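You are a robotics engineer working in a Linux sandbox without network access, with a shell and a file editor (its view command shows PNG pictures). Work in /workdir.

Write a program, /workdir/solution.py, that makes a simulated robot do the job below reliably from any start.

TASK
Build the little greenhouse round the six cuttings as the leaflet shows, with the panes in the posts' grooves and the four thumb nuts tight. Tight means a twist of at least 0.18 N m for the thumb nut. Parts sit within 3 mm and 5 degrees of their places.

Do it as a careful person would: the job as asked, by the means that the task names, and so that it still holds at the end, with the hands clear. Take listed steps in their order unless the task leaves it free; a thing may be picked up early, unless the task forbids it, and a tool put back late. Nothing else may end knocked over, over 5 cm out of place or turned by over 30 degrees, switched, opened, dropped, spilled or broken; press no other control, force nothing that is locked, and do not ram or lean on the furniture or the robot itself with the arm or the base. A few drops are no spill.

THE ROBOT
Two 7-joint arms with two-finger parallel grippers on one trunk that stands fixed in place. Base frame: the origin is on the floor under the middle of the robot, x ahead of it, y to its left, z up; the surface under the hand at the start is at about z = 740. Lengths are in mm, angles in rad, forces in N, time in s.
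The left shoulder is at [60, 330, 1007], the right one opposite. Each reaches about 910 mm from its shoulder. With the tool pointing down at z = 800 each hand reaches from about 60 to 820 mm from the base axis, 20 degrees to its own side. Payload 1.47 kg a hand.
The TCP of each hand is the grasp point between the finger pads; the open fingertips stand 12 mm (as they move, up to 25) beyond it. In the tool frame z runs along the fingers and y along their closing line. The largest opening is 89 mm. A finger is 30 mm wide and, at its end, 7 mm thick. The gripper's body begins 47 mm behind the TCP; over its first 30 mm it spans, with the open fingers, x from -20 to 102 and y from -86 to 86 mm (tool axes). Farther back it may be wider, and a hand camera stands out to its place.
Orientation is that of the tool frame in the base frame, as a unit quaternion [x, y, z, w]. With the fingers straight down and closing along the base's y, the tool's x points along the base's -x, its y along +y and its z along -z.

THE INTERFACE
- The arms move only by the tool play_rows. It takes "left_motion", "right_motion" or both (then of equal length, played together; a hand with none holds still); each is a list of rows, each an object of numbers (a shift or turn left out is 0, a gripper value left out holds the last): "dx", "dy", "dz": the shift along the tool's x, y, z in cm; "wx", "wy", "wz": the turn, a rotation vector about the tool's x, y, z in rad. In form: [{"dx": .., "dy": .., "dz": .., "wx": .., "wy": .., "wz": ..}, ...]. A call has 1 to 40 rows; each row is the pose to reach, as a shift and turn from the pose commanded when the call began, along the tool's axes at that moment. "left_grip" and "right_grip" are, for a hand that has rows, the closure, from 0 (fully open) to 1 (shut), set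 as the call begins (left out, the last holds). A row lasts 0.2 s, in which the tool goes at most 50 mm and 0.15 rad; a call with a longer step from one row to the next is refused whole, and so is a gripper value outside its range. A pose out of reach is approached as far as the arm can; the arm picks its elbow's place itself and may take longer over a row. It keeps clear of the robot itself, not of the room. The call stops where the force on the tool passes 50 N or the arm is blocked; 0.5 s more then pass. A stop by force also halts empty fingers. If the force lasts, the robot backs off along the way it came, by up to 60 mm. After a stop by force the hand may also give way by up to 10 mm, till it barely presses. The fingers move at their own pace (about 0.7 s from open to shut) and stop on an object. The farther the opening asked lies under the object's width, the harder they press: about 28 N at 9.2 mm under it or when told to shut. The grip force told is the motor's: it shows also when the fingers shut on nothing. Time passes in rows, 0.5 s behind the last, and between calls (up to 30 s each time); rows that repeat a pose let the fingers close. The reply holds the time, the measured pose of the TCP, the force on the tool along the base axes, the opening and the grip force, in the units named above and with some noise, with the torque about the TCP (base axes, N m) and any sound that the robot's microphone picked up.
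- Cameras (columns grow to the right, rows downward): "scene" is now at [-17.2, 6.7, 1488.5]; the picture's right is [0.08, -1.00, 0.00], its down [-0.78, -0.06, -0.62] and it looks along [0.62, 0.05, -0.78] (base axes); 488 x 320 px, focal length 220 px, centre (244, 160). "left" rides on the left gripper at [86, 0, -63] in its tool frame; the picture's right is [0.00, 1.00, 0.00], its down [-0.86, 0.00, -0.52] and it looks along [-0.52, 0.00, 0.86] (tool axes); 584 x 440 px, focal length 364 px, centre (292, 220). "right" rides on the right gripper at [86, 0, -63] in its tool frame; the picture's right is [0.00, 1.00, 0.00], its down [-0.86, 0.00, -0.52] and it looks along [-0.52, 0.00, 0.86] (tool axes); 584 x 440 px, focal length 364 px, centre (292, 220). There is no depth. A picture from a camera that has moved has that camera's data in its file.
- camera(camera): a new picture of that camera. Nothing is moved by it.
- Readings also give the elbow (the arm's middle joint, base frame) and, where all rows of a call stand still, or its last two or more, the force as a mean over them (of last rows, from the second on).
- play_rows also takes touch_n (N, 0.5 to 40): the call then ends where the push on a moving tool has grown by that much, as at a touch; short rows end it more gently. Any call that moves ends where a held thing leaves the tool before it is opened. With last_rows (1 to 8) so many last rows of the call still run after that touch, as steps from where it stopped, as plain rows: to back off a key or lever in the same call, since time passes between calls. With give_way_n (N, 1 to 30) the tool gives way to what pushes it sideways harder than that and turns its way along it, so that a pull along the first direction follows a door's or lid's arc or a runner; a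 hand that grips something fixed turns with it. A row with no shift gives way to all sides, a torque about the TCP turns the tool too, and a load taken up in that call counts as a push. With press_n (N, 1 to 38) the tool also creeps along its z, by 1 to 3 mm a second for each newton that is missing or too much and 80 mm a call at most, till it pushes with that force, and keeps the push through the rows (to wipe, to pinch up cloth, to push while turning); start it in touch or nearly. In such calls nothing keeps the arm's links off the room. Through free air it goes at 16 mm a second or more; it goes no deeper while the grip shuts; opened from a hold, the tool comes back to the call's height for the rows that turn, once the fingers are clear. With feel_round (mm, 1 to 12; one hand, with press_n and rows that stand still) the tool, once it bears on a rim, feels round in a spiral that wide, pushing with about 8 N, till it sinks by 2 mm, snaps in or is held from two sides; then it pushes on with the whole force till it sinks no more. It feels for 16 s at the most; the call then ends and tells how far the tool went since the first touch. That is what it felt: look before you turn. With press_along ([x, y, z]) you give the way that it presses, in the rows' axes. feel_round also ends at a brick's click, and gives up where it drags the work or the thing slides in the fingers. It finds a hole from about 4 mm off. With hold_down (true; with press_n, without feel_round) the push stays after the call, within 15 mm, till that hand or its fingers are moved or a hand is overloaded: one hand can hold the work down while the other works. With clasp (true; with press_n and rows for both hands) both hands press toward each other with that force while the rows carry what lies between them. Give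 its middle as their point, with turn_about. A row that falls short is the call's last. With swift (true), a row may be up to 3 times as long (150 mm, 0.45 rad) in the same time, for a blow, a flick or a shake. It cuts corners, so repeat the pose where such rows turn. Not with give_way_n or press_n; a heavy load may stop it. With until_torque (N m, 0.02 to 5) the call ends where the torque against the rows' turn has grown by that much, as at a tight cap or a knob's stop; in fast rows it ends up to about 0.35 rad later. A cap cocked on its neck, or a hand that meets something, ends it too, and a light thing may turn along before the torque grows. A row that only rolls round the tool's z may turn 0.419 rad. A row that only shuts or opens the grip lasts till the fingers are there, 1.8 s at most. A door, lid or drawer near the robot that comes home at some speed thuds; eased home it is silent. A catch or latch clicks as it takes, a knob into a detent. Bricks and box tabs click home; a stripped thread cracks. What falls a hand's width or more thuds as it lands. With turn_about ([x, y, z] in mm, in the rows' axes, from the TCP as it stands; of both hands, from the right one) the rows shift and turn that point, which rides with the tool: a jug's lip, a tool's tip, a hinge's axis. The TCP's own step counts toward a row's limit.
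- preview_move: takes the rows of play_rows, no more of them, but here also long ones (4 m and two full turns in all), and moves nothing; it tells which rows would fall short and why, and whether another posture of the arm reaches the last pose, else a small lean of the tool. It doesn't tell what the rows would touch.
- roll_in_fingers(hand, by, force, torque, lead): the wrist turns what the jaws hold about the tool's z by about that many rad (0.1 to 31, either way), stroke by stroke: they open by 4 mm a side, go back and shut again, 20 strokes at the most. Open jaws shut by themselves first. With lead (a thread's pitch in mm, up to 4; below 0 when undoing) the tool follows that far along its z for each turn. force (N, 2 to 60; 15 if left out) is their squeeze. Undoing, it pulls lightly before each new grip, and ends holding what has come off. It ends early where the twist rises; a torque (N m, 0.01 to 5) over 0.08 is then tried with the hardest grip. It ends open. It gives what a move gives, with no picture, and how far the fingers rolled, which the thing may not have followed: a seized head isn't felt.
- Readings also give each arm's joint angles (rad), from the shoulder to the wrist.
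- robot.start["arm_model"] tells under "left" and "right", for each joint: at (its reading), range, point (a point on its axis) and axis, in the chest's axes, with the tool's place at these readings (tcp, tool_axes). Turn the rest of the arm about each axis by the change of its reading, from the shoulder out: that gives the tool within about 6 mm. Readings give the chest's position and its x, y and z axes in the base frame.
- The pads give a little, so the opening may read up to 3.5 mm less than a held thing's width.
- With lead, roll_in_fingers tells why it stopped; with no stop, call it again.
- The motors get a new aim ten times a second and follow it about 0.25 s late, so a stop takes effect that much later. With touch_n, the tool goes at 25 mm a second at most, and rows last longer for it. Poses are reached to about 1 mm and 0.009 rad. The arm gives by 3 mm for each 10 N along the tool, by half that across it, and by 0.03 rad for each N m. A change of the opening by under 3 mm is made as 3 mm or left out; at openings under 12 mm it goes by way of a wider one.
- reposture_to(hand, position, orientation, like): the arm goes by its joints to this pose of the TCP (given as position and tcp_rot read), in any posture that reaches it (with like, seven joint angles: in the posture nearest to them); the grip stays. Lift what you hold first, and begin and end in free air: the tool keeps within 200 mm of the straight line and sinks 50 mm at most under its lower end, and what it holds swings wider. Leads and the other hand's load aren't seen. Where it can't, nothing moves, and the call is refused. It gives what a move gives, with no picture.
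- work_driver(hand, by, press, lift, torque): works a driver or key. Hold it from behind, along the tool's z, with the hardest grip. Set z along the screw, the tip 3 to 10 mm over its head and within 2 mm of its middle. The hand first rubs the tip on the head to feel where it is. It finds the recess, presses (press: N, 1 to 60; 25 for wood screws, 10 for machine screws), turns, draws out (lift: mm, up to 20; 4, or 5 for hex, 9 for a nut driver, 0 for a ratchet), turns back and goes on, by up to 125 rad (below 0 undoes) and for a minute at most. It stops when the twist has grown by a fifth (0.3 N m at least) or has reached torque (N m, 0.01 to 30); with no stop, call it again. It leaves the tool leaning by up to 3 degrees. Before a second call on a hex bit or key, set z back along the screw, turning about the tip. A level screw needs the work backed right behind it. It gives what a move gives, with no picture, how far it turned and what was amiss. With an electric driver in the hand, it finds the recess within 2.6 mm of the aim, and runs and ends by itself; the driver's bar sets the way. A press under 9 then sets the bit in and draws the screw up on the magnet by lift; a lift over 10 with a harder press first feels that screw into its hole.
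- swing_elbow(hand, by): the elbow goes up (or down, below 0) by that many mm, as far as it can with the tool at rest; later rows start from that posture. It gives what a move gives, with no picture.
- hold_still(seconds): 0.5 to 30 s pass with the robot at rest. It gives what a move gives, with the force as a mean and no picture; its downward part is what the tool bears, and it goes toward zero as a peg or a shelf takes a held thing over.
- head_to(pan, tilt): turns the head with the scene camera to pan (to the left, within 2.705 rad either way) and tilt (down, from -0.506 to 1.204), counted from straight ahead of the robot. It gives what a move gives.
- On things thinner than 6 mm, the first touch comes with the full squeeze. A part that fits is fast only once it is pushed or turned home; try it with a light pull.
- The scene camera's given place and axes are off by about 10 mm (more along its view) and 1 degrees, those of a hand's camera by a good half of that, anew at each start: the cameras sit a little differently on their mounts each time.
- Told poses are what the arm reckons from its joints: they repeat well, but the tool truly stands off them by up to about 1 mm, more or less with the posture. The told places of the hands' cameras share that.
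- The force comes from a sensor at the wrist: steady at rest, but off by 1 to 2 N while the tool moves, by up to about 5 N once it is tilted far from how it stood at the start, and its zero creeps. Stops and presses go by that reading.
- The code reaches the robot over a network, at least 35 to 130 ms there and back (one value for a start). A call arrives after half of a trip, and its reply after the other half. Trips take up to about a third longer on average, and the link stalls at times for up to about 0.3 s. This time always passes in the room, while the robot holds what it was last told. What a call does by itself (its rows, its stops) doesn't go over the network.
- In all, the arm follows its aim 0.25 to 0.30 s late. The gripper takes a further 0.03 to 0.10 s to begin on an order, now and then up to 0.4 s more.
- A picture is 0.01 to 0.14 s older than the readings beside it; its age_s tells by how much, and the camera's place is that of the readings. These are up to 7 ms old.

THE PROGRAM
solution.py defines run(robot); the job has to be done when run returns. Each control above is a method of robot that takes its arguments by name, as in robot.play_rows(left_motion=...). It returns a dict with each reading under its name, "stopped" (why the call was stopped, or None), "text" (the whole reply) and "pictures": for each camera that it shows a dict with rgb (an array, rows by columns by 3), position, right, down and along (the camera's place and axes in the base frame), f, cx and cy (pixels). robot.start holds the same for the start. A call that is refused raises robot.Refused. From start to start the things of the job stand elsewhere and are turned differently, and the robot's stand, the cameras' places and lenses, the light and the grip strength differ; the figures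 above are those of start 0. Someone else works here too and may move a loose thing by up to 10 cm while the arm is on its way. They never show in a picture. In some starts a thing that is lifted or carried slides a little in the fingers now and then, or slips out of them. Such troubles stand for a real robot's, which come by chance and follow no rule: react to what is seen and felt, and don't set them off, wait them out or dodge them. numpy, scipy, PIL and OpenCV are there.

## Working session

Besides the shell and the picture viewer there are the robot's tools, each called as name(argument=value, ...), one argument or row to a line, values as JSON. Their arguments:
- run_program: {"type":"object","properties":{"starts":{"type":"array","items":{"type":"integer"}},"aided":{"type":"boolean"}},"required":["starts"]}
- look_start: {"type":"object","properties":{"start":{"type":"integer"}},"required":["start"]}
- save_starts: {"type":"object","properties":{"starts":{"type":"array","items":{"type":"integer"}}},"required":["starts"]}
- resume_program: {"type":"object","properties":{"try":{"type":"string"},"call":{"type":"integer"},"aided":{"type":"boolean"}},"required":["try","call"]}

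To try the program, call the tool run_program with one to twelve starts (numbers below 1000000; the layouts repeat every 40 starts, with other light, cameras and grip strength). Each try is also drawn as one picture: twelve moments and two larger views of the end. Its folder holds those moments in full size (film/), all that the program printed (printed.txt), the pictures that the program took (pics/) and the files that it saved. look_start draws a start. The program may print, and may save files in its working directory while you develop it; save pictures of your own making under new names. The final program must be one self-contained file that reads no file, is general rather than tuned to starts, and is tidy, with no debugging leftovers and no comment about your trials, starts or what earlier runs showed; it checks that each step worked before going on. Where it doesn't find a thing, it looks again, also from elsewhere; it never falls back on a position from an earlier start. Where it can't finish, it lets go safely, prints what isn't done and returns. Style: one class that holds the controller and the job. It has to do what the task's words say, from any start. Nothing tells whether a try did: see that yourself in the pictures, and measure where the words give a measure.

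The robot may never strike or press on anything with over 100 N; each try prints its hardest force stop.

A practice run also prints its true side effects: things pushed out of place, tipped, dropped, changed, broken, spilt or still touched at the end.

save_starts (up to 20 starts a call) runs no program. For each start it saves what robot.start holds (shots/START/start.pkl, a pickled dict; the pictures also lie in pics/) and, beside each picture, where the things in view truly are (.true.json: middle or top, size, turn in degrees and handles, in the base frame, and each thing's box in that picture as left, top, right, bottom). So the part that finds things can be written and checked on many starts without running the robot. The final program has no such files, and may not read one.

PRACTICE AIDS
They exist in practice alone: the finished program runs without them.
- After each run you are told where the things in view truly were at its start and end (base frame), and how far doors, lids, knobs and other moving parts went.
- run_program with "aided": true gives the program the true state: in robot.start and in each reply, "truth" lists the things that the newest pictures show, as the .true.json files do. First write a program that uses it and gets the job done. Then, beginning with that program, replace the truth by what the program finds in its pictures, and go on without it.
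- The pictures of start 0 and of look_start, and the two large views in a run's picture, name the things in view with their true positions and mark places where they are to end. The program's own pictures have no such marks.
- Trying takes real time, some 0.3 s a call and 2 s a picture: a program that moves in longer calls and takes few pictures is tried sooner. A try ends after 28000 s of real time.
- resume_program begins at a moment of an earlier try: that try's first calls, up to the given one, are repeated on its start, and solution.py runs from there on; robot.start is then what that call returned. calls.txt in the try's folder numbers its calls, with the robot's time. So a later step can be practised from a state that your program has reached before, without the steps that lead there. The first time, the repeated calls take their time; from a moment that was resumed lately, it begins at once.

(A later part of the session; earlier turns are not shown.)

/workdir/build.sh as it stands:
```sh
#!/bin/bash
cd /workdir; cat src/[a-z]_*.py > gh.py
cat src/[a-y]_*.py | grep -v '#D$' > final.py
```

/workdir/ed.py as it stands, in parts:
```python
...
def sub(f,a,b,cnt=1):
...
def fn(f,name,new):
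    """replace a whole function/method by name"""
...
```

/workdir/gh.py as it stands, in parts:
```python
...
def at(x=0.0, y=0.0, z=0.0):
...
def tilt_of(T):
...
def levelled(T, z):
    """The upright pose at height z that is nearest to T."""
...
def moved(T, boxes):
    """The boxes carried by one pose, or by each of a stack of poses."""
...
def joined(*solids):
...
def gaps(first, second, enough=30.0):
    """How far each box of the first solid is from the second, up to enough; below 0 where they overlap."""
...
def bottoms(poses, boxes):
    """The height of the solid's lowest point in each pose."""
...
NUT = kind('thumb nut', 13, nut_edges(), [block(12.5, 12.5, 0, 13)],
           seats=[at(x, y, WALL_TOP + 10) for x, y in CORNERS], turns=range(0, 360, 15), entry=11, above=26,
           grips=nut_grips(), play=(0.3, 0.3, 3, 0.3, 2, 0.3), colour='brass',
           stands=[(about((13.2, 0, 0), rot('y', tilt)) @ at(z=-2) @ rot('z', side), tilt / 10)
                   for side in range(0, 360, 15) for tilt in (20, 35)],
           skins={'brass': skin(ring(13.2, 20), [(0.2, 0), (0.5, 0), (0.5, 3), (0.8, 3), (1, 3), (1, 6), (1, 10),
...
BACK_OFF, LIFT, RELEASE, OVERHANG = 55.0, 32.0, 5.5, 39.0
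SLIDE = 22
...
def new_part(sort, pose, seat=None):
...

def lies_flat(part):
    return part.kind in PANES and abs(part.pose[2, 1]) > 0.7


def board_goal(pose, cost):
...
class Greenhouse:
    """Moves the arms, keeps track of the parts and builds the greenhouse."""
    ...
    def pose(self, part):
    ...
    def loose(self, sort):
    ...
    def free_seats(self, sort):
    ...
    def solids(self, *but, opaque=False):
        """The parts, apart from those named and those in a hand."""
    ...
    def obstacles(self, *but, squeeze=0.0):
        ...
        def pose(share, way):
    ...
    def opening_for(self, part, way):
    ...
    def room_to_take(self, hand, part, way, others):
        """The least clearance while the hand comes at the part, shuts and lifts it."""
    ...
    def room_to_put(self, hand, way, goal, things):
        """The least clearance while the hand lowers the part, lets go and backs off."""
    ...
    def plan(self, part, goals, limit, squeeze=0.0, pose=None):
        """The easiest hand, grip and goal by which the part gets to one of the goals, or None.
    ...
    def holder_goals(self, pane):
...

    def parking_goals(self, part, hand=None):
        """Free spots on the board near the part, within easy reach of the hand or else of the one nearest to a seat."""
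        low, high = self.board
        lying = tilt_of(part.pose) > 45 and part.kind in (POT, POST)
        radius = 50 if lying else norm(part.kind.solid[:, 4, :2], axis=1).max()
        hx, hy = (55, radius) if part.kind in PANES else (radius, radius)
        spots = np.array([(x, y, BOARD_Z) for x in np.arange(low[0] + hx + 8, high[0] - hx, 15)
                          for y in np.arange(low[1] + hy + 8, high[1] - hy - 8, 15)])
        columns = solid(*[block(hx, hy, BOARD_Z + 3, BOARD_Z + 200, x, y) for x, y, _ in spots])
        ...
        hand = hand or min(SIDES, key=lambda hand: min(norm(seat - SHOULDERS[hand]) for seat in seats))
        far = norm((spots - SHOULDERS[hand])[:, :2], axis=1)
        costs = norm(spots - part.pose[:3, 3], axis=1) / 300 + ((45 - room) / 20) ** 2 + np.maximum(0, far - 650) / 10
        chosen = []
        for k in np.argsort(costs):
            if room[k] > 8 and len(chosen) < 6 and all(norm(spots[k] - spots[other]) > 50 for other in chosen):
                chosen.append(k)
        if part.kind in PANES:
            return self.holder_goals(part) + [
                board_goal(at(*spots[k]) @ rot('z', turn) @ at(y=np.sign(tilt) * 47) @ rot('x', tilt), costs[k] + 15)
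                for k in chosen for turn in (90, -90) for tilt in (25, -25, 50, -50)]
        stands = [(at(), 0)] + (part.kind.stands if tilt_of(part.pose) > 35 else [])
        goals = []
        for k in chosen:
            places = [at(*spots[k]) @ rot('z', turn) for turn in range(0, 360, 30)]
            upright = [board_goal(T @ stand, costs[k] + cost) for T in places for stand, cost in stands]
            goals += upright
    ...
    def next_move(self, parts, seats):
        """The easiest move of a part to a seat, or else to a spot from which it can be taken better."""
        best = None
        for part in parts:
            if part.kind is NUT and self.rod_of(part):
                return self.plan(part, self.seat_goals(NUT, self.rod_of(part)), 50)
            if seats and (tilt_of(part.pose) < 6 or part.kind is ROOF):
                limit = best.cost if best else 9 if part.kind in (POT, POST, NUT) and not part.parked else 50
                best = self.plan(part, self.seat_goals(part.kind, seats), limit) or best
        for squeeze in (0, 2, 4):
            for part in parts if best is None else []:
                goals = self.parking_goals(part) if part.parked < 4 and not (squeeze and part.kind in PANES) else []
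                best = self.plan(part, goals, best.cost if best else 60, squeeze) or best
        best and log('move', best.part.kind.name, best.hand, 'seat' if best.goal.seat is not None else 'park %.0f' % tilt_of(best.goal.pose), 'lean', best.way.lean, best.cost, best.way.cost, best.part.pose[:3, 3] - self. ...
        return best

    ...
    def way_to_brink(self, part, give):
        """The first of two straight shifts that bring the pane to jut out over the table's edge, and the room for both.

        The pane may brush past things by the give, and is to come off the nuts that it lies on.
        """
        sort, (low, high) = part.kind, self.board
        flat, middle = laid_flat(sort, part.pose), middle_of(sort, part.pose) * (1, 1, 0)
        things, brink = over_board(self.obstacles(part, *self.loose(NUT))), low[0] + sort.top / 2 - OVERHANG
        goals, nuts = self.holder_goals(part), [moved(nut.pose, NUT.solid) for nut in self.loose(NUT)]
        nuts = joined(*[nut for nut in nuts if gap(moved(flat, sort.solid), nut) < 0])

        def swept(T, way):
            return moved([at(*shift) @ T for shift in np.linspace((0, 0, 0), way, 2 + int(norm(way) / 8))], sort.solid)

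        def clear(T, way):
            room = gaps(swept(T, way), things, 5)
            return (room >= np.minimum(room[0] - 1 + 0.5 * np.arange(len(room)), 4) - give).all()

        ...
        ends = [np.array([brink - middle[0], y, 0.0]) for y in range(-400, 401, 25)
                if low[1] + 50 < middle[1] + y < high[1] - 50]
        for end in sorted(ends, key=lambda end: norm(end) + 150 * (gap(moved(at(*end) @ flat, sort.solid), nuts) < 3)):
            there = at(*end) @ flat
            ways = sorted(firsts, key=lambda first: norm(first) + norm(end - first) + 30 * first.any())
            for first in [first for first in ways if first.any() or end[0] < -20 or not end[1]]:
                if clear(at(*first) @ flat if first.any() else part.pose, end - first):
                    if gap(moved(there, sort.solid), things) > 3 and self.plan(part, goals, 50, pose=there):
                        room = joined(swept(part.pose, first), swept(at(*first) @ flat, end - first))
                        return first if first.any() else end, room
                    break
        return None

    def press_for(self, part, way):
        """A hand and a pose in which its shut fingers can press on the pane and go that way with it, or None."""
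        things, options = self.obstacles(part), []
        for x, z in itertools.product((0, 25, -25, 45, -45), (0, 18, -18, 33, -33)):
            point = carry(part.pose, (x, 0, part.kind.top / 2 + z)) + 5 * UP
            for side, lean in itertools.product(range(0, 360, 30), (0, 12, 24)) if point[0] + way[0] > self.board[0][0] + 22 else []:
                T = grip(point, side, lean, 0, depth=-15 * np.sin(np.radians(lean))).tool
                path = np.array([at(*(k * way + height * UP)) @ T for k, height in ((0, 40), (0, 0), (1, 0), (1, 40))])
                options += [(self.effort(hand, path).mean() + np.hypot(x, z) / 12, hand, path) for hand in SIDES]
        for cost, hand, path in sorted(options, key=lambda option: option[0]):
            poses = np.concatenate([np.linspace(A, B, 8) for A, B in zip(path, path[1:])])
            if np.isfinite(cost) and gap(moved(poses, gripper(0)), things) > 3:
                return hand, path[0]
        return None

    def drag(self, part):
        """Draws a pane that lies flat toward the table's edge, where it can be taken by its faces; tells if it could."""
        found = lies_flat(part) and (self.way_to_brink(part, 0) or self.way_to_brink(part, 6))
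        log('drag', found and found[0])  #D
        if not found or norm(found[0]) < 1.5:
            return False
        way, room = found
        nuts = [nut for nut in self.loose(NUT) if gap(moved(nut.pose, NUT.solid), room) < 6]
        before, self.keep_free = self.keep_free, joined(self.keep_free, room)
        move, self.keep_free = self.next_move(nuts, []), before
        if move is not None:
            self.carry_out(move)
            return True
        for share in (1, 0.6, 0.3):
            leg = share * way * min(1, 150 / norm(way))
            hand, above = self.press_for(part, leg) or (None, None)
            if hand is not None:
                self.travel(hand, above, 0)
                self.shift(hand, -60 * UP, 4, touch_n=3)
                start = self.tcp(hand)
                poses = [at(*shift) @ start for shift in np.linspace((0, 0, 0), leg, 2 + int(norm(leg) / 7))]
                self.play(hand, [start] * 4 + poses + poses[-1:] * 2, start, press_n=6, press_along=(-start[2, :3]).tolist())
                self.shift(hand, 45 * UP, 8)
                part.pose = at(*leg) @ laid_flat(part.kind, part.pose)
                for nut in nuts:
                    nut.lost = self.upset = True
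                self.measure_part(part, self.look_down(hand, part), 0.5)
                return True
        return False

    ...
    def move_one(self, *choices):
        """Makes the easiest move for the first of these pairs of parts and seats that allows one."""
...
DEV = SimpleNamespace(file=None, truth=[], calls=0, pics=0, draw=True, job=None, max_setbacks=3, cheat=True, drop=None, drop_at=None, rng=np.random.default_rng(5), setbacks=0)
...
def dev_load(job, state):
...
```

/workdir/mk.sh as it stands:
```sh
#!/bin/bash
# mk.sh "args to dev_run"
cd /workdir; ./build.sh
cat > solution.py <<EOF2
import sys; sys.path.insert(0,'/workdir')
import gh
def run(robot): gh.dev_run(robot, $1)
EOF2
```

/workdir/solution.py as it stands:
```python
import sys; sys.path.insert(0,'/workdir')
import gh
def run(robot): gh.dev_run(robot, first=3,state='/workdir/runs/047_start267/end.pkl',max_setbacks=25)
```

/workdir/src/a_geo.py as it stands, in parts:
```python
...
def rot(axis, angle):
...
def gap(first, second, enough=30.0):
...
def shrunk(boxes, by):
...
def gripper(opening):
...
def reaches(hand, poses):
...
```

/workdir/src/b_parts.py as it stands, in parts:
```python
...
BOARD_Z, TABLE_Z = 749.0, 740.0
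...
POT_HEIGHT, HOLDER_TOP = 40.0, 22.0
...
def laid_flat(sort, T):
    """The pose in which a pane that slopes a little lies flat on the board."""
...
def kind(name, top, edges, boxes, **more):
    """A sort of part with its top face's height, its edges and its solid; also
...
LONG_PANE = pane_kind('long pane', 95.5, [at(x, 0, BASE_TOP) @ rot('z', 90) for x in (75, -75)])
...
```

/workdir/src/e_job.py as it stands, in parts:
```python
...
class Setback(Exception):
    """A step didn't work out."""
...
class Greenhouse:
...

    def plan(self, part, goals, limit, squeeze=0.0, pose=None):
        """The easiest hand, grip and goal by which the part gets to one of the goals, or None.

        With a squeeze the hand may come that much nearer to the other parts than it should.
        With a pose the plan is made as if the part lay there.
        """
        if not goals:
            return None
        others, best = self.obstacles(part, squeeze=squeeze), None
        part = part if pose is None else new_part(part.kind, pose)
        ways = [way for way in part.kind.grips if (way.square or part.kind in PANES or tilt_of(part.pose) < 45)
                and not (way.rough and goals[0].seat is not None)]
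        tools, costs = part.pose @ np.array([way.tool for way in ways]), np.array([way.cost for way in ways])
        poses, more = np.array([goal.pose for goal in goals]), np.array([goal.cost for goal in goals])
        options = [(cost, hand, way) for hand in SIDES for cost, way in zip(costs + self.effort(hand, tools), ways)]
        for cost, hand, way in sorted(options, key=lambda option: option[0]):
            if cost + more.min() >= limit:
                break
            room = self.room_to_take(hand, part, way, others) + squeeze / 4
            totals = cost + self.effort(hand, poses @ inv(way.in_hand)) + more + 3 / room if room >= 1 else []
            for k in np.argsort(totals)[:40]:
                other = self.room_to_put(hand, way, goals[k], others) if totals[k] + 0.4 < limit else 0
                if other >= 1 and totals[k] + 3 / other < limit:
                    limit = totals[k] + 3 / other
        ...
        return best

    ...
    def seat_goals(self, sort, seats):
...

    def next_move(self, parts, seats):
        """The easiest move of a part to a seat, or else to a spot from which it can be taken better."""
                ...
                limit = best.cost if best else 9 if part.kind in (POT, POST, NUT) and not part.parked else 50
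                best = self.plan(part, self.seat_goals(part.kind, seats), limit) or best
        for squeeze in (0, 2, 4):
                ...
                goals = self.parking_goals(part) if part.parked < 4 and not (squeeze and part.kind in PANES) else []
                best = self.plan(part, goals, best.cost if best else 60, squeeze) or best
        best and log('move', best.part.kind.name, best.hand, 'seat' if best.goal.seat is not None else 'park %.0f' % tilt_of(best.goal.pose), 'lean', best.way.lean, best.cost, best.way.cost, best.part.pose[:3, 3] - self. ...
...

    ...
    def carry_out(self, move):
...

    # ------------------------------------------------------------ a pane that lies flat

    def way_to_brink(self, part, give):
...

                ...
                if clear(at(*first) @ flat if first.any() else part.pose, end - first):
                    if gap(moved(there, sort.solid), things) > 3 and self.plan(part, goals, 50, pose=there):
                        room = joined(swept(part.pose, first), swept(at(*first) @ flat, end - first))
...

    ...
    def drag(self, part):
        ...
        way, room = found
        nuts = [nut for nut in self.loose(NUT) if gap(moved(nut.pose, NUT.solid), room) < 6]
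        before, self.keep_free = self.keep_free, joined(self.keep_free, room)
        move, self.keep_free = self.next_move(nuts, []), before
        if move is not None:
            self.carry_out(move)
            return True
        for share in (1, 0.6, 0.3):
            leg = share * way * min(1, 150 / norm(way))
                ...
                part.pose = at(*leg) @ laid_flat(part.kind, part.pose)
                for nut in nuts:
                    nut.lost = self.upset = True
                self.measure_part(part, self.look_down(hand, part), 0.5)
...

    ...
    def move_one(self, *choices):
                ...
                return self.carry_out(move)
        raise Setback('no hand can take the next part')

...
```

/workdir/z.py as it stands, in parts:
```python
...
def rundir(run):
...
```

```bash
cd /workdir; grep -E "SLIP|DROP|TRUE|SETBACK|move |add|measure long|drag|route|at seat|parked|grip post| base 0.[0-3]" runs/048_start267/log.txt | cut -c1-150 | awk 'NR<14 || NR>28'; ls runs/048_start267/*.pkl; sed -n 20,40p t14.py
```

```text
299 522s  route low 26 harm 124 [156 141 126 126 126 83 46 46 16]
302 532s  grip post 0.71 [-0.47 -0.16 11.7] [0.02 -0.11 -0.11]
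304 536s  parked 0.50
312 549s  base 0.15 [-2.14 1.74 -0.09] [605.66 -34.25 747.48] 0.59
312 549s TRUE [([655.0, 232.0, 799.0], 0.0, 0)]
324 572s  add post True [52.1 277.11 1.2] 0.01 err [0.5 -1.1 0.6] yaw -0 tilt 0/0
324 572s move post left seat lean 0 0.84 0.00 [-23.13 291.31 0.55] 0.04 [-82.85 96.8 17.55]
332 585s  route low 29 harm 198 [30 83 116 83 46 46 56 89 139 158]
335 594s  grip post 0.71 [-0.16 -0.01 1.35] [0.11 0.2 0.04]
337 596s  grip post 0.72 [-0.13 -0.01 0.07] [-0.01 0.02 0.04]
343 609s move post left seat lean 0 0.84 0.00 [-23.01 353.01 0.11] 0.11 [66.35 108.78 16.51]
351 618s  route low 26 harm 87 [16 36 36 36 26 46 89 139 158]
354 627s  grip post 0.70 [-0.16 -0.07 0.15] [-0.18 0.18 -0.05]
459 790s  route low 19 harm 41 [56 56 56 46 56 46 49]
462 797s  route low 19 harm 104 [70 134 166 126 126 136 149]
484 831s move long pane right seat lean 0 3.43 1.73 [187.21 -289.25 0.98] 0.25 [-74.76 -5.95 23.23]
492 841s  measure long pane 0.54 0.60 False [-0.84 -0.87 -0.1] err [-0.4 -0.9 -0.4] yaw -0 tilt 0/0
495 844s  measure long pane 0.55 0.59 False [-0.06 -0.04 -0.15] err [-0.4 -0.9 -0.5] yaw -0 tilt 0/0
498 847s  route HIGH 5 harm 10 [38 46]
501 851s  route low 21 harm 150 [66 126 156 166 146 147 148]
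528 897s move long pane right seat lean 0 14.10 11.55 [232.04 -289.26 0.56] 0.10 [74.78 5.71 22.55]
536 912s  measure long pane 0.51 0.47 False [-0.43 -0.59 -0.35] err [-0.2 -0.8 -0.3] yaw 0 tilt 0/0
539 916s  measure long pane 0.50 0.46 False [-0.11 0.01 -0.09] err [-0.3 -0.7 -0.4] yaw 0 tilt 0/0
541 918s  route low 36 harm 124 [35 59 53 45 46 33 109 146 156 167 137 99]
543 921s SLIP long pane [824.83 -317.31 812.11] since 3.80 from [834.57 -335.8 748.57]
543 921s SETBACK a long pane slipped out
549 930s TRUE [([835.0, -329.0, 776.0], -88.0, 90)]
571 972s  add long pane True [278.46 -281.83 26.9] 88.60 err [0.1 -0.4 0.3] yaw -0 tilt 89/90
571 972s drag None
571 972s SETBACK no hand can take the next part
575 986s drag None
575 986s SETBACK no hand can take the next part
runs/048_start267/end.pkl
runs/048_start267/state3.pkl
runs/048_start267/study324.pkl
runs/048_start267/study560.pkl
runs/048_start267/study571.pkl
runs/048_start267/views.pkl
        j=job_at(s); t=time.time(); print(s.tag, j.missing(s.sort))
        j.look_round=lambda *a: s.views; j.dev_study=lambda *a:0
        j.find([s.sort],s.views,s.place[:2]-170,s.place[:2]+170,FLOORS); print('%.1fs'%(time.time()-t),j.missing(s.sort))
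        if not j.missing(s.sort):
            p=j.parts[-1]; m=j.next_move([p],j.free_seats(s.sort)); print('  move',m and m.cost,'%.1fs'%(time.time()-t))
            if s.sort in PANES: f=j.way_to_brink(p,0); print('  drag',f and f[0], f and j.press_for(p,f[0]*min(1,150/norm(f[0]))) is not None)
```

View /workdir/runs/048_start267/film.png

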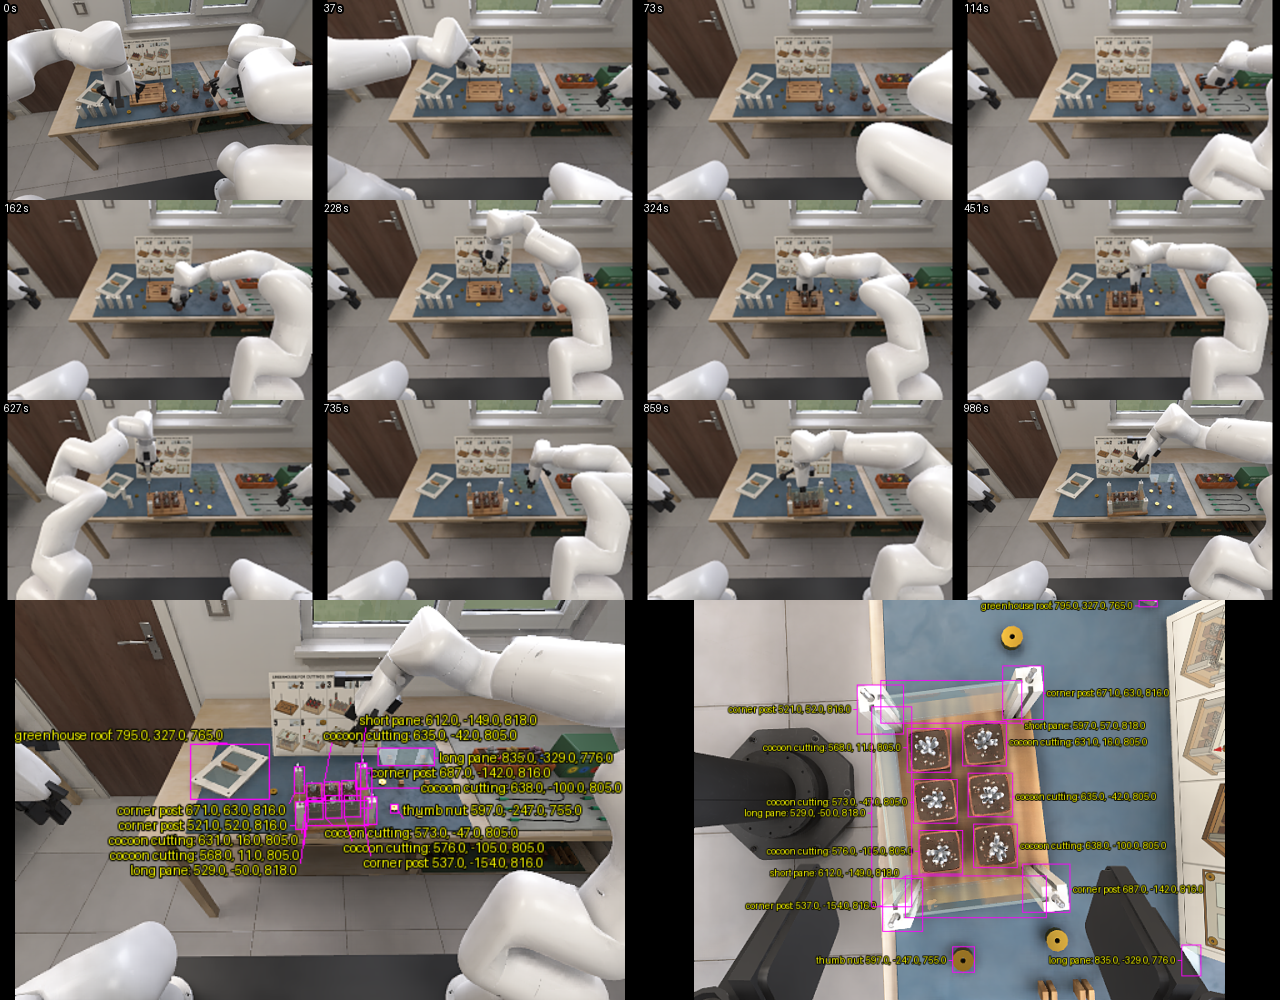

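```bash
cd /workdir; sed -n '/^def laid_flat/,/^def /p' src/*.py | head -12; cat > /tmp/e.py <<'EOF'
from ed import *
sub(J,'''        def swept(T, way):
            return moved([at(*shift) @ T for shift in np.linspace((0, 0, 0), way, 2 + int(norm(way) / 8))], sort.solid)

        def clear(T, way):
            room = gaps(swept(T, way), things, 5)''','''        def clear(T, way):
            room = gaps(swept(sort, T, way), things, 5)''')
sub(J,'''                        room = joined(swept(part.pose, first), swept(at(*first) @ flat, end - first))
                        return first if first.any() else end, room
''','''                        room = joined(swept(sort, part.pose, first), swept(sort, at(*first) @ flat, end - first))
                        return first if first.any() else end, room
''')
sub(J,'''def lies_flat(part):''','''def swept(sort, T, way):
    """The room that a part takes up while it is shifted that way."""
    return moved([at(*shift) @ T for shift in np.linspace((0, 0, 0), way, 2 + int(norm(way) / 8))], sort.solid)


def lies_flat(part):''')
sub(J,'''    def press_for(self, part, way):''','''    def way_over_holders(self, part):
        """The shift that brings a pane which lies on the holders within reach, and the room for it."""
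        for way in np.outer((45, 90, 135), (-1, 0, 0)):
            if self.plan(part, self.holder_goals(part), 50, pose=at(*way) @ part.pose):
                return way, swept(part.kind, part.pose, way)
        return None

    def press_for(self, part, way):''')
sub(J,'''        """Draws a pane that lies flat toward the table's edge, where it can be taken by its faces; tells if it could."""
        found = lies_flat(part) and (self.way_to_brink(part, 0) or self.way_to_brink(part, 6))
''','''        """Draws a pane that lies flat toward where it can be taken by its faces; tells if it could."""
        if not lies_flat(part):
            return False
        on_holders = abs(bottoms(part.pose[None], part.kind.solid)[0] - BOARD_Z - HOLDER_TOP) < 8
        found = self.way_over_holders(part) if on_holders else self.way_to_brink(part, 0) or self.way_to_brink(part, 6)
''')
sub(J,'''part.pose = at(*leg) @ laid_flat(part.kind, part.pose)''','''part.pose = at(*leg) @ (part.pose if on_holders else laid_flat(part.kind, part.pose))''')
EOF
python3 /tmp/e.py; ./build.sh; grep -n "HOLDER_TOP" src/b_parts.py; cat > t17.py <<'EOF'
from z import *
from builtins import print
import time
np.set_printoptions(precision=1,suppress=True,linewidth=200)
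class R: start={}
j=Greenhouse(R); gh.dev_load(j,rundir('48:267')+'/end.pkl')
gh.DEV.file=sys.stdout; gh.DEV.job=j
part=j.loose(LONG_PANE)[0]; print(part.pose, bottoms(part.pose[None], part.kind.solid))
for back in (0,20,45,70,90,135):
    t=time.time(); m=j.plan(part,j.holder_goals(part),50,pose=at(x=-back)@part.pose); print(back,m and (m.cost,m.way.lean,m.hand), time.time()-t)
f=j.way_over_holders(part); print(f and f[0], f and j.press_for(part,f[0]))
EOF
python3 t17.py
```

```text
def laid_flat(sort, T):
    """The pose in which a pane that slopes a little lies flat on the board."""
    middle, turn = middle_of(sort, T), Rotation.align_vectors([UP], [T[:3, 1] * np.sign(T[2, 1])])[0].as_rotvec()
    return at(z=BOARD_Z + 1.5 - middle[2]) @ about(middle, step((0, 0, 0), turn)) @ T


def kind(name, top, edges, boxes, **more):
11:POT_HEIGHT, HOLDER_TOP = 40.0, 22.0
136:    return vivid(*[outline(oblong(8, 4, x * half, y), HOLDER_TOP, spacing=3) for x in (2 / 3, -2 / 3) for y in (6, -6)])
[[  -0.    -0.    -1.   882.1]
 [   1.    -0.    -0.  -327.8]
 [  -0.    -1.     0.   775.1]
 [   0.     0.     0.     1. ]] [773.3]
0 None 0.09114837646484375
20 None 0.10431337356567383
45 None 0.11705970764160156
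70 None 0.13438057899475098
90 None 0.15283632278442383
135 None 0.20599722862243652
None None
```

```bash
cd /workdir; cat >> t17.py <<'EOF'
print('no nuts'); nuts=j.loose(NUT); print([n.pose[:3,3] for n in nuts]); j.parts=[p for p in j.parts if p.kind is not NUT]
for back in (0,20,45,70,90,135,160):
    t=time.time(); pose=at(x=-back)@part.pose; m=j.plan(part,j.holder_goals(part),50,pose=pose); print(back,m and (m.cost,m.way.lean,m.hand), time.time()-t)
    q=new_part(part.kind,pose); others=j.obstacles(part); R=[]
    for w in part.kind.grips:
        T=pose@w.tool
        if reaches('right',T):
            g=gap(moved(T,gripper(j.opening_for(q,w))),joined(others,moved(pose,part.kind.solid)),8)
            if g>-3: R.append((g,j.room_to_take('right',q,w,others),w,T))
    R.sort(key=lambda r:-r[0]); print(len(R))
    for g,r,w,T in R[:4]: print('   ',round(g,1),round(r,1),T[:3,3],T[:3,2]*100,w.cost,[round(j.room_to_put('right',w,G,others),1) for G in j.holder_goals(part)])
EOF
python3 t17.py | tail -48; sed -n '/^def gripper/,/^def /p' src/a_geo.py
```

```text
70 None 0.14043331146240234
90 None 0.16254639625549316
135 None 0.21376633644104004
None None
no nuts
[array([674.3, 153.7, 749.3]), array([ 566.6, -322.9,  749.1]), array([ 715.1, -227.8,  748.9]), array([ 596.3, -247.7,  749. ])]
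0 (np.float64(20.110872729130612), -30, 'right') 0.09297060966491699
28
    3.1 3.1 [ 818.4 -437.8  789.5] [ 67.8  52.1 -51.9] 13.0 [0, 0, 0, 0, 0, 0, 0, 0]
    3.1 3.1 [ 793.5 -438.6  790.1] [ 67.8  52.1 -51.9] 13.0 [0, 0, 0, 0, 0, 0, 0, 0]
    3.1 3.1 [ 793.5 -438.6  790.1] [ 67.8  52.1 -51.9] 13.0 [0, 0, 0, 0, 0, 0, 0, 0]
    3.1 3.1 [ 824.4 -437.6  789.3] [ 67.8  52.1 -51.9] 13.0 [0, 0, 0, 0, 0, 0, 0, 0]
20 (np.float64(18.207123035151938), -15, 'right') 0.06878328323364258
33
    3.1 3.1 [ 798.4 -437.8  789.5] [ 67.8  52.1 -51.9] 13.0 [0, 0, 0, 0, 0, 0, 0, 0]
    3.1 3.1 [ 773.5 -438.6  790.1] [ 67.8  52.1 -51.9] 13.0 [0, 0, 0, 0, 0, 0, 0, 0]
    3.1 3.1 [ 773.5 -438.6  790.1] [ 67.8  52.1 -51.9] 13.0 [0, 0, 0, 0, 0, 0, 0, 0]
    3.1 3.1 [ 804.4 -437.6  789.3] [ 67.8  52.1 -51.9] 13.0 [0, 0, 0, 0, 0, 0, 0, 0]
45 (np.float64(18.207464055779063), -15, 'right') 0.07953596115112305
39
    3.1 3.1 [ 773.4 -437.8  789.5] [ 67.8  52.1 -51.9] 13.0 [0, 0, 0, 0, 0, 0, 0, 0]
    3.1 3.1 [ 748.5 -438.6  790.1] [ 67.8  52.1 -51.9] 13.0 [0, 0, 0, 0, 0, 0, 0, 0]
    3.1 3.1 [ 748.5 -438.6  790.1] [ 67.8  52.1 -51.9] 13.0 [0, 0, 0, 0, 0, 0, 0, 0]
    3.1 3.1 [ 779.4 -437.6  789.3] [ 67.8  52.1 -51.9] 13.0 [0, 0, 0, 0, 0, 0, 0, 0]
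70 (np.float64(18.20814133831247), -15, 'right') 0.08862519264221191
40
    3.1 3.1 [ 748.4 -437.8  789.5] [ 67.8  52.1 -51.9] 13.0 [0, 0, 0, 0, 0, 0, 0, 0]
    3.1 3.1 [ 723.5 -438.6  790.1] [ 67.8  52.1 -51.9] 13.0 [0, 0, 0, 0, 0, 0, 0, 0]
    3.1 3.1 [ 723.5 -438.6  790.1] [ 67.8  52.1 -51.9] 13.0 [0, 0, 0, 0, 0, 0, 0, 0]
    3.1 3.1 [ 754.4 -437.6  789.3] [ 67.8  52.1 -51.9] 13.0 [0, 0, 0, 0, 0, 0, 0, 0]
90 (np.float64(18.208945595362053), -15, 'right') 0.1106104850769043
48
    3.1 3.1 [ 728.4 -437.8  789.5] [ 67.8  52.1 -51.9] 13.0 [0, 0, 0, 0, 0, 0, 0, 0]
    3.1 3.1 [ 703.5 -438.6  790.1] [ 67.8  52.1 -51.9] 13.0 [0, 0, 0, 0, 0, 0, 0, 0]
    3.1 3.1 [ 703.5 -438.6  790.1] [ 67.8  52.1 -51.9] 13.0 [0, 0, 0, 0, 0, 0, 0, 0]
    3.1 3.1 [ 734.4 -437.6  789.3] [ 67.8  52.1 -51.9] 13.0 [0, 0, 0, 0, 0, 0, 0, 0]
135 (np.float64(20.04882263694651), -30, 'right') 0.18897604942321777
51
    3.1 3.1 [ 683.4 -437.8  789.5] [ 67.8  52.1 -51.9] 13.0 [0, 0, 0, 0, 0, 0, 0, 0]
    3.1 3.1 [ 658.5 -438.6  790.1] [ 67.8  52.1 -51.9] 13.0 [0, 0, 0, 0, 0, 0, 0, 0]
    3.1 3.1 [ 658.5 -438.6  790.1] [ 67.8  52.1 -51.9] 13.0 [0, 0, 0, 0, 0, 0, 0, 0]
    3.1 3.1 [ 689.4 -437.6  789.3] [ 67.8  52.1 -51.9] 13.0 [0, 0, 0, 0, 0, 0, 0, 0]
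160 (np.float64(20.04919969413288), -30, 'right') 0.20276665687561035
54
    3.1 3.1 [ 658.4 -437.8  789.5] [ 67.8  52.1 -51.9] 13.0 [0, 0, 0, 0, 0, 0, 0, 0]
    3.1 3.1 [ 633.5 -438.6  790.1] [ 67.8  52.1 -51.9] 13.0 [0, 0, 0, 0, 0, 0, 0, 0]
    3.1 3.1 [ 633.5 -438.6  790.1] [ 67.8  52.1 -51.9] 13.0 [0, 0, 0, 0, 0, 0, 0, 0]
    3.1 3.1 [ 664.4 -437.6  789.3] [ 67.8  52.1 -51.9] 13.0 [0, 0, 0, 0, 0, 0, 0, 0]
def gripper(opening):
    return joined(fingers(opening), solid(
        block(16, 58 + 28 * opening / OPEN, -115, -47), block(27, 52, -80, -47),
        block(37, 52, -150, -80), block(50, 54, -290, -150),
        (-60, -30, -20, 20, -120, -80), (73, 105, -17, 17, -90, -48), (30, 90, -12, 12, -150, -85)))


def arm_state(hand, poses):
```

```bash
cd /workdir; cat > /tmp/e.py <<'EOF'
from ed import *
sub(J,'''    def plan(self, part, goals, limit, squeeze=0.0, pose=None):''','''    def plan(self, part, goals, limit, squeeze=0.0, pose=None, but=()):''')
sub(J,'''        With a pose the plan is made as if the part lay there.
''','''        With a pose the plan is made as if the part lay there; the parts in but are left out of account.
''')
sub(J,'''others, best = self.obstacles(part, squeeze=squeeze), None''','''others, best = self.obstacles(part, *but, squeeze=squeeze), None''')
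sub(J,'''    def next_move(self, parts, seats):''','''    def next_move(self, parts, seats, but=()):''')
sub(J,'''best = self.plan(part, self.seat_goals(part.kind, seats), limit) or best''','''best = self.plan(part, self.seat_goals(part.kind, seats), limit, but=but) or best''')
sub(J,'''best = self.plan(part, goals, best.cost if best else 60, squeeze) or best''','''best = self.plan(part, goals, best.cost if best else 60, squeeze, but=but) or best''')
sub(J,'''self.plan(part, goals, 50, pose=there):''','''self.plan(part, goals, 50, pose=there, but=self.loose(NUT)):''')
sub(J,'''        for way in np.outer((45, 90, 135), (-1, 0, 0)):
            if self.plan(part, self.holder_goals(part), 50, pose=at(*way) @ part.pose):''','''        for way in np.outer((0, 45, 90, 135), (-1, 0, 0)):
            if self.plan(part, self.holder_goals(part), 50, pose=at(*way) @ part.pose, but=self.loose(NUT)):''')
sub(J,'''        nuts = [nut for nut in self.loose(NUT) if gap(moved(nut.pose, NUT.solid), room) < 6]
        before, self.keep_free = self.keep_free, joined(self.keep_free, room)
        move, self.keep_free = self.next_move(nuts, []), before
        if move is not None:
            self.carry_out(move)
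            return True
''','''        if self.make_room(room):
            return True
''')
sub(J,'''                for nut in nuts:
''','''                for nut in self.nuts_in(room):
''')
sub(J,'''    # ------------------------------------------------------------ a pane that lies flat
''','''    def nuts_in(self, room):
        return [nut for nut in self.loose(NUT) if gap(moved(nut.pose, NUT.solid), room) < 6]

    def make_room(self, room):
        """Parks a nut that lies in the room somewhere else; tells if it did."""
        before, self.keep_free = self.keep_free, joined(self.keep_free, room)
        move, self.keep_free = self.next_move(self.nuts_in(room), []), before
        if move is not None:
            self.carry_out(move)
        return move is not None

    def make_way(self, parts, seats):
        """Parks a nut if only nuts keep the hands from these parts; tells if it did."""
        move = self.next_move(parts, seats, self.loose(NUT)) if parts and parts[0].kind is not NUT else None
        if move is None:
            return False
        tools = [move.part.pose @ move.way.tool, move.goal.pose @ inv(move.way.in_hand)]
        hand = gripper(self.opening_for(move.part, move.way))
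        return self.make_room(moved([T @ at(z=-back) for T in tools for back in (0, BACK_OFF / 2, BACK_OFF)], hand))

    # ------------------------------------------------------------ a pane that lies flat
''')
sub(J,'''        raise Setback('no hand can take the next part')''','''        if not any(self.make_way(parts, seats) for parts, seats in choices):
            raise Setback('no hand can take the next part')''')
EOF
python3 /tmp/e.py; sed -n '/def move_one/,/def working_place/p' src/e_job.py; ./build.sh;  ./mk.sh "first=4,state='/workdir/runs/048_start267/end.pkl',max_setbacks=25"
```

```text
    def move_one(self, *choices):
        """Makes the easiest move for the first of these pairs of parts and seats that allows one."""
        for parts, seats in choices:
            move = self.next_move(parts, seats)
            if parts and parts[0].kind in PANES and not (move and tilt_of(move.goal.pose) < 5) and self.drag(parts[0]):
                return None
            if move is not None:
                return self.carry_out(move)
        if not any(self.make_way(parts, seats) for parts, seats in choices):
            raise Setback('no hand can take the next part')

    def working_place(self):
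```

resume_program(
  try="048_start267",
  call=575,
  aided=true,
)

```text
start 267: the program ran to its end; ended at 991 s after 4 calls; force stops 0; side effects: none; picture: runs/049_start267/film.png
truly, at the start (base frame, mm): cocoon cutting middle [552.0, -197.0, 791.0], turned -150.0 degrees; cocoon cutting middle [703.0, -464.0, 791.0], turned -96.0 degrees; cocoon cutting middle [555.0, -425.0, 791.0], turned 90.0 degrees; cocoon cutting middle [560.0, -123.0, 791.0], turned -159.0 degrees; cocoon cutting middle [552.0, -539.0, 773.0], turned 13.0 degrees; cocoon cutting middle [646.0, -363.0, 791.0], turned 161.0 degrees; corner post middle [580.0, 370.0, 799.0], turned 0.0 degrees; corner post middle [580.0, 308.0, 799.0], turned -180.0 degrees; corner post middle [580.0, 246.0, 799.0], turned -90.0 degrees; corner post middle [580.0, 184.0, 799.0], turned 90.0 degrees; long pane middle [835.0, -335.0, 796.0], turned -90.0 degrees; long pane middle [790.0, -335.0, 796.0], turned -90.0 degrees; short pane middle [745.0, -335.0, 796.0], turned -90.0 degrees; short pane middle [700.0, -335.0, 796.0], turned -90.0 degrees; greenhouse roof middle [795.0, 327.0, 765.0], turned 152.0 degrees; thumb nut middle [574.0, 96.0, 755.0], turned 13.0 degrees
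truly, at the end (base frame, mm): cocoon cutting middle [574.0, -49.0, 805.0], turned -87.0 degrees; cocoon cutting middle [633.0, 12.0, 805.0], turned 93.0 degrees; cocoon cutting middle [636.0, -46.0, 805.0], turned 94.0 degrees; cocoon cutting middle [576.0, -107.0, 805.0], turned -87.0 degrees; cocoon cutting middle [638.0, -104.0, 805.0], turned -177.0 degrees; cocoon cutting middle [570.0, 8.0, 805.0], turned -87.0 degrees; corner post middle [655.0, 232.0, 799.0], turned 0.0 degrees; corner post middle [633.0, 156.0, 761.0], turned -133.0 degrees; corner post middle [524.0, 50.0, 821.0], turned -86.0 degrees; corner post middle [580.0, 184.0, 799.0], turned 90.0 degrees; short pane middle [660.0, -340.0, 765.0], turned -90.0 degrees; short pane middle [611.0, -137.0, 810.0], turned 3.0 degrees; greenhouse roof middle [795.0, 327.0, 765.0], turned 152.0 degrees; thumb nut middle [597.0, -247.0, 755.0], turned 28.0 degrees; thumb nut middle [715.0, -227.0, 755.0], turned 155.0 degrees; thumb nut middle [674.0, 154.0, 755.0], turned -163.0 degrees
Setback: no hand can take the next part
Setback: no hand can take the next part
FAILED RuntimeError('too many: no hand can take the next part')
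calls 579
```

```bash
cd /workdir; cat runs/049_start267/log.txt | cut -c1-160 | head -12; cat > t17.py <<'EOF'
from z import *
from builtins import print
import time
np.set_printoptions(precision=1,suppress=True,linewidth=200)
class R: start={}
j=Greenhouse(R); gh.dev_load(j,rundir('48:267')+'/end.pkl')
gh.DEV.file=sys.stdout; gh.DEV.job=j
def co(m):
    m.part.pose=levelled(m.goal.pose,BOARD_Z); m.part.parked+=1
j.carry_out=co
part=j.loose(LONG_PANE)[0]
print([(n.pose[:3,3],n.parked) for n in j.loose(NUT)], j.keep_free[:,0], j.keep_free[:,4])
for k in range(4):
    j.move_one(([part],j.free_seats(LONG_PANE))); print([(n.pose[:3,3],n.parked) for n in j.loose(NUT)])
    if tilt_of(part.pose)<5: break
EOF
python3 t17.py 2>&1 | tail
```

```text
575 986s drag None
575 986s SETBACK no hand can take the next part
576 982s  short [567.23 -65.07 1071.54] [0.46 0.24 -0.86] [0.76 0.4 0.52] [201.73 36.39 -0.] [29.82 400.47 -93.05] [-37.72 -6.01 68.] [-166.79 -58.79 75.8 24.12
579 991s  base 0.46 [1.06 -3.74 0.52] [604.62 -49.82 748.82] 3.22
579 991s drag None
579 991s SETBACK no hand can take the next part
Traceback (most recent call last):
  File "/workdir/gh.py", line 2161, in work_off
    act()
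    ~~~^^
  File "/workdir/gh.py", line 2250, in act
    self.move_one(*[(group, self.free_seats(group[0].kind)) for group in groups])
[(array([674.3, 153.7, 749.3]), 0), (array([ 566.6, -322.9,  749.1]), 1), (array([ 715.1, -227.8,  748.9]), 0), (array([ 596.3, -247.7,  749. ]), 1)] [[662.6 -35.7 849. ]] [[148.5 124.  100. ]]
575 986s drag None
Traceback (most recent call last):
  File "/workdir/t17.py", line 14, in <module>
    j.move_one(([part],j.free_seats(LONG_PANE))); print([(n.pose[:3,3],n.parked) for n in j.loose(NUT)])
    ~~~~~~~~~~^^^^^^^^^^^^^^^^^^^^^^^^^^^^^^^^^^
  File "/workdir/gh.py", line 2180, in move_one
    raise Setback('no hand can take the next part')
gh.Setback: no hand can take the next part
```

```bash
cd /workdir; cat > /tmp/e.py <<'EOF'
from ed import *
fn(J,'holder_goals','''    def holder_goals(self, pane, but=()):
        return [board_goal(T @ rot('z', turn), 0.0) for T in self.holders for turn in (0, 180)
                if gap(moved(T, pane.kind.solid), self.solids(pane, *but)) > 8]
''')
sub(J,'''    def parking_goals(self, part, hand=None):''','''    def parking_goals(self, part, hand=None, but=()):''')
sub(J,'''            return self.holder_goals(part) + [''','''            return self.holder_goals(part, but) + [''')
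sub(J,'''goals = self.parking_goals(part) if''','''goals = self.parking_goals(part, but=but) if''')
sub(J,'''goals, nuts = self.holder_goals(part), [''','''goals, nuts = self.holder_goals(part, self.loose(NUT)), [''')
sub(J,'''        for way in np.outer((0, 45, 90, 135), (-1, 0, 0)):
            if self.plan(part, self.holder_goals(part), 50, pose=at(*way) @ part.pose, but=self.loose(NUT)):''','''        nuts = self.loose(NUT)
        for way in np.outer((0, 45, 90, 135), (-1, 0, 0)):
            if self.plan(part, self.holder_goals(part, nuts), 50, pose=at(*way) @ part.pose, but=nuts):''')
sub(J,'''        hand = gripper(self.opening_for(move.part, move.way))
        return self.make_room(moved([T @ at(z=-back) for T in tools for back in (0, BACK_OFF / 2, BACK_OFF)], hand))
''','''        hand = gripper(self.opening_for(move.part, move.way))
        room = moved([T @ at(z=-back) for T in tools for back in (0, BACK_OFF / 2, BACK_OFF)], hand)
        return self.make_room(joined(room, shrunk(moved(move.goal.pose, move.part.kind.solid), -3)))
''')
EOF
python3 /tmp/e.py; ./build.sh;  python3 t17.py 2>&1 | tail; sed -n '/^def shrunk/,/^def /p' src/a_geo.py
```

```text
[(array([674.3, 153.7, 749.3]), 0), (array([ 566.6, -322.9,  749.1]), 1), (array([ 715.1, -227.8,  748.9]), 0), (array([ 596.3, -247.7,  749. ]), 1)] [[662.6 -35.7 849. ]] [[148.5 124.  100. ]]
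575 986s move long pane right park 0 lean -30 20.21 13.00 [278.6 -281.8 26.8] 88.60 [141.8 -289.1 0.7]
[(array([674.3, 153.7, 749.3]), 0), (array([ 566.6, -322.9,  749.1]), 1), (array([ 715.1, -227.8,  748.9]), 0), (array([ 596.3, -247.7,  749. ]), 1)]
def shrunk(boxes, by):
    return np.concatenate([boxes[:, :4], np.maximum(boxes[:, 4:] - by, 0)], 1)


def hidden(eye, points, boxes, swell):
```

```bash
cd /workdir; ./mk.sh "max_setbacks=25"
```

```text
(no output)
```

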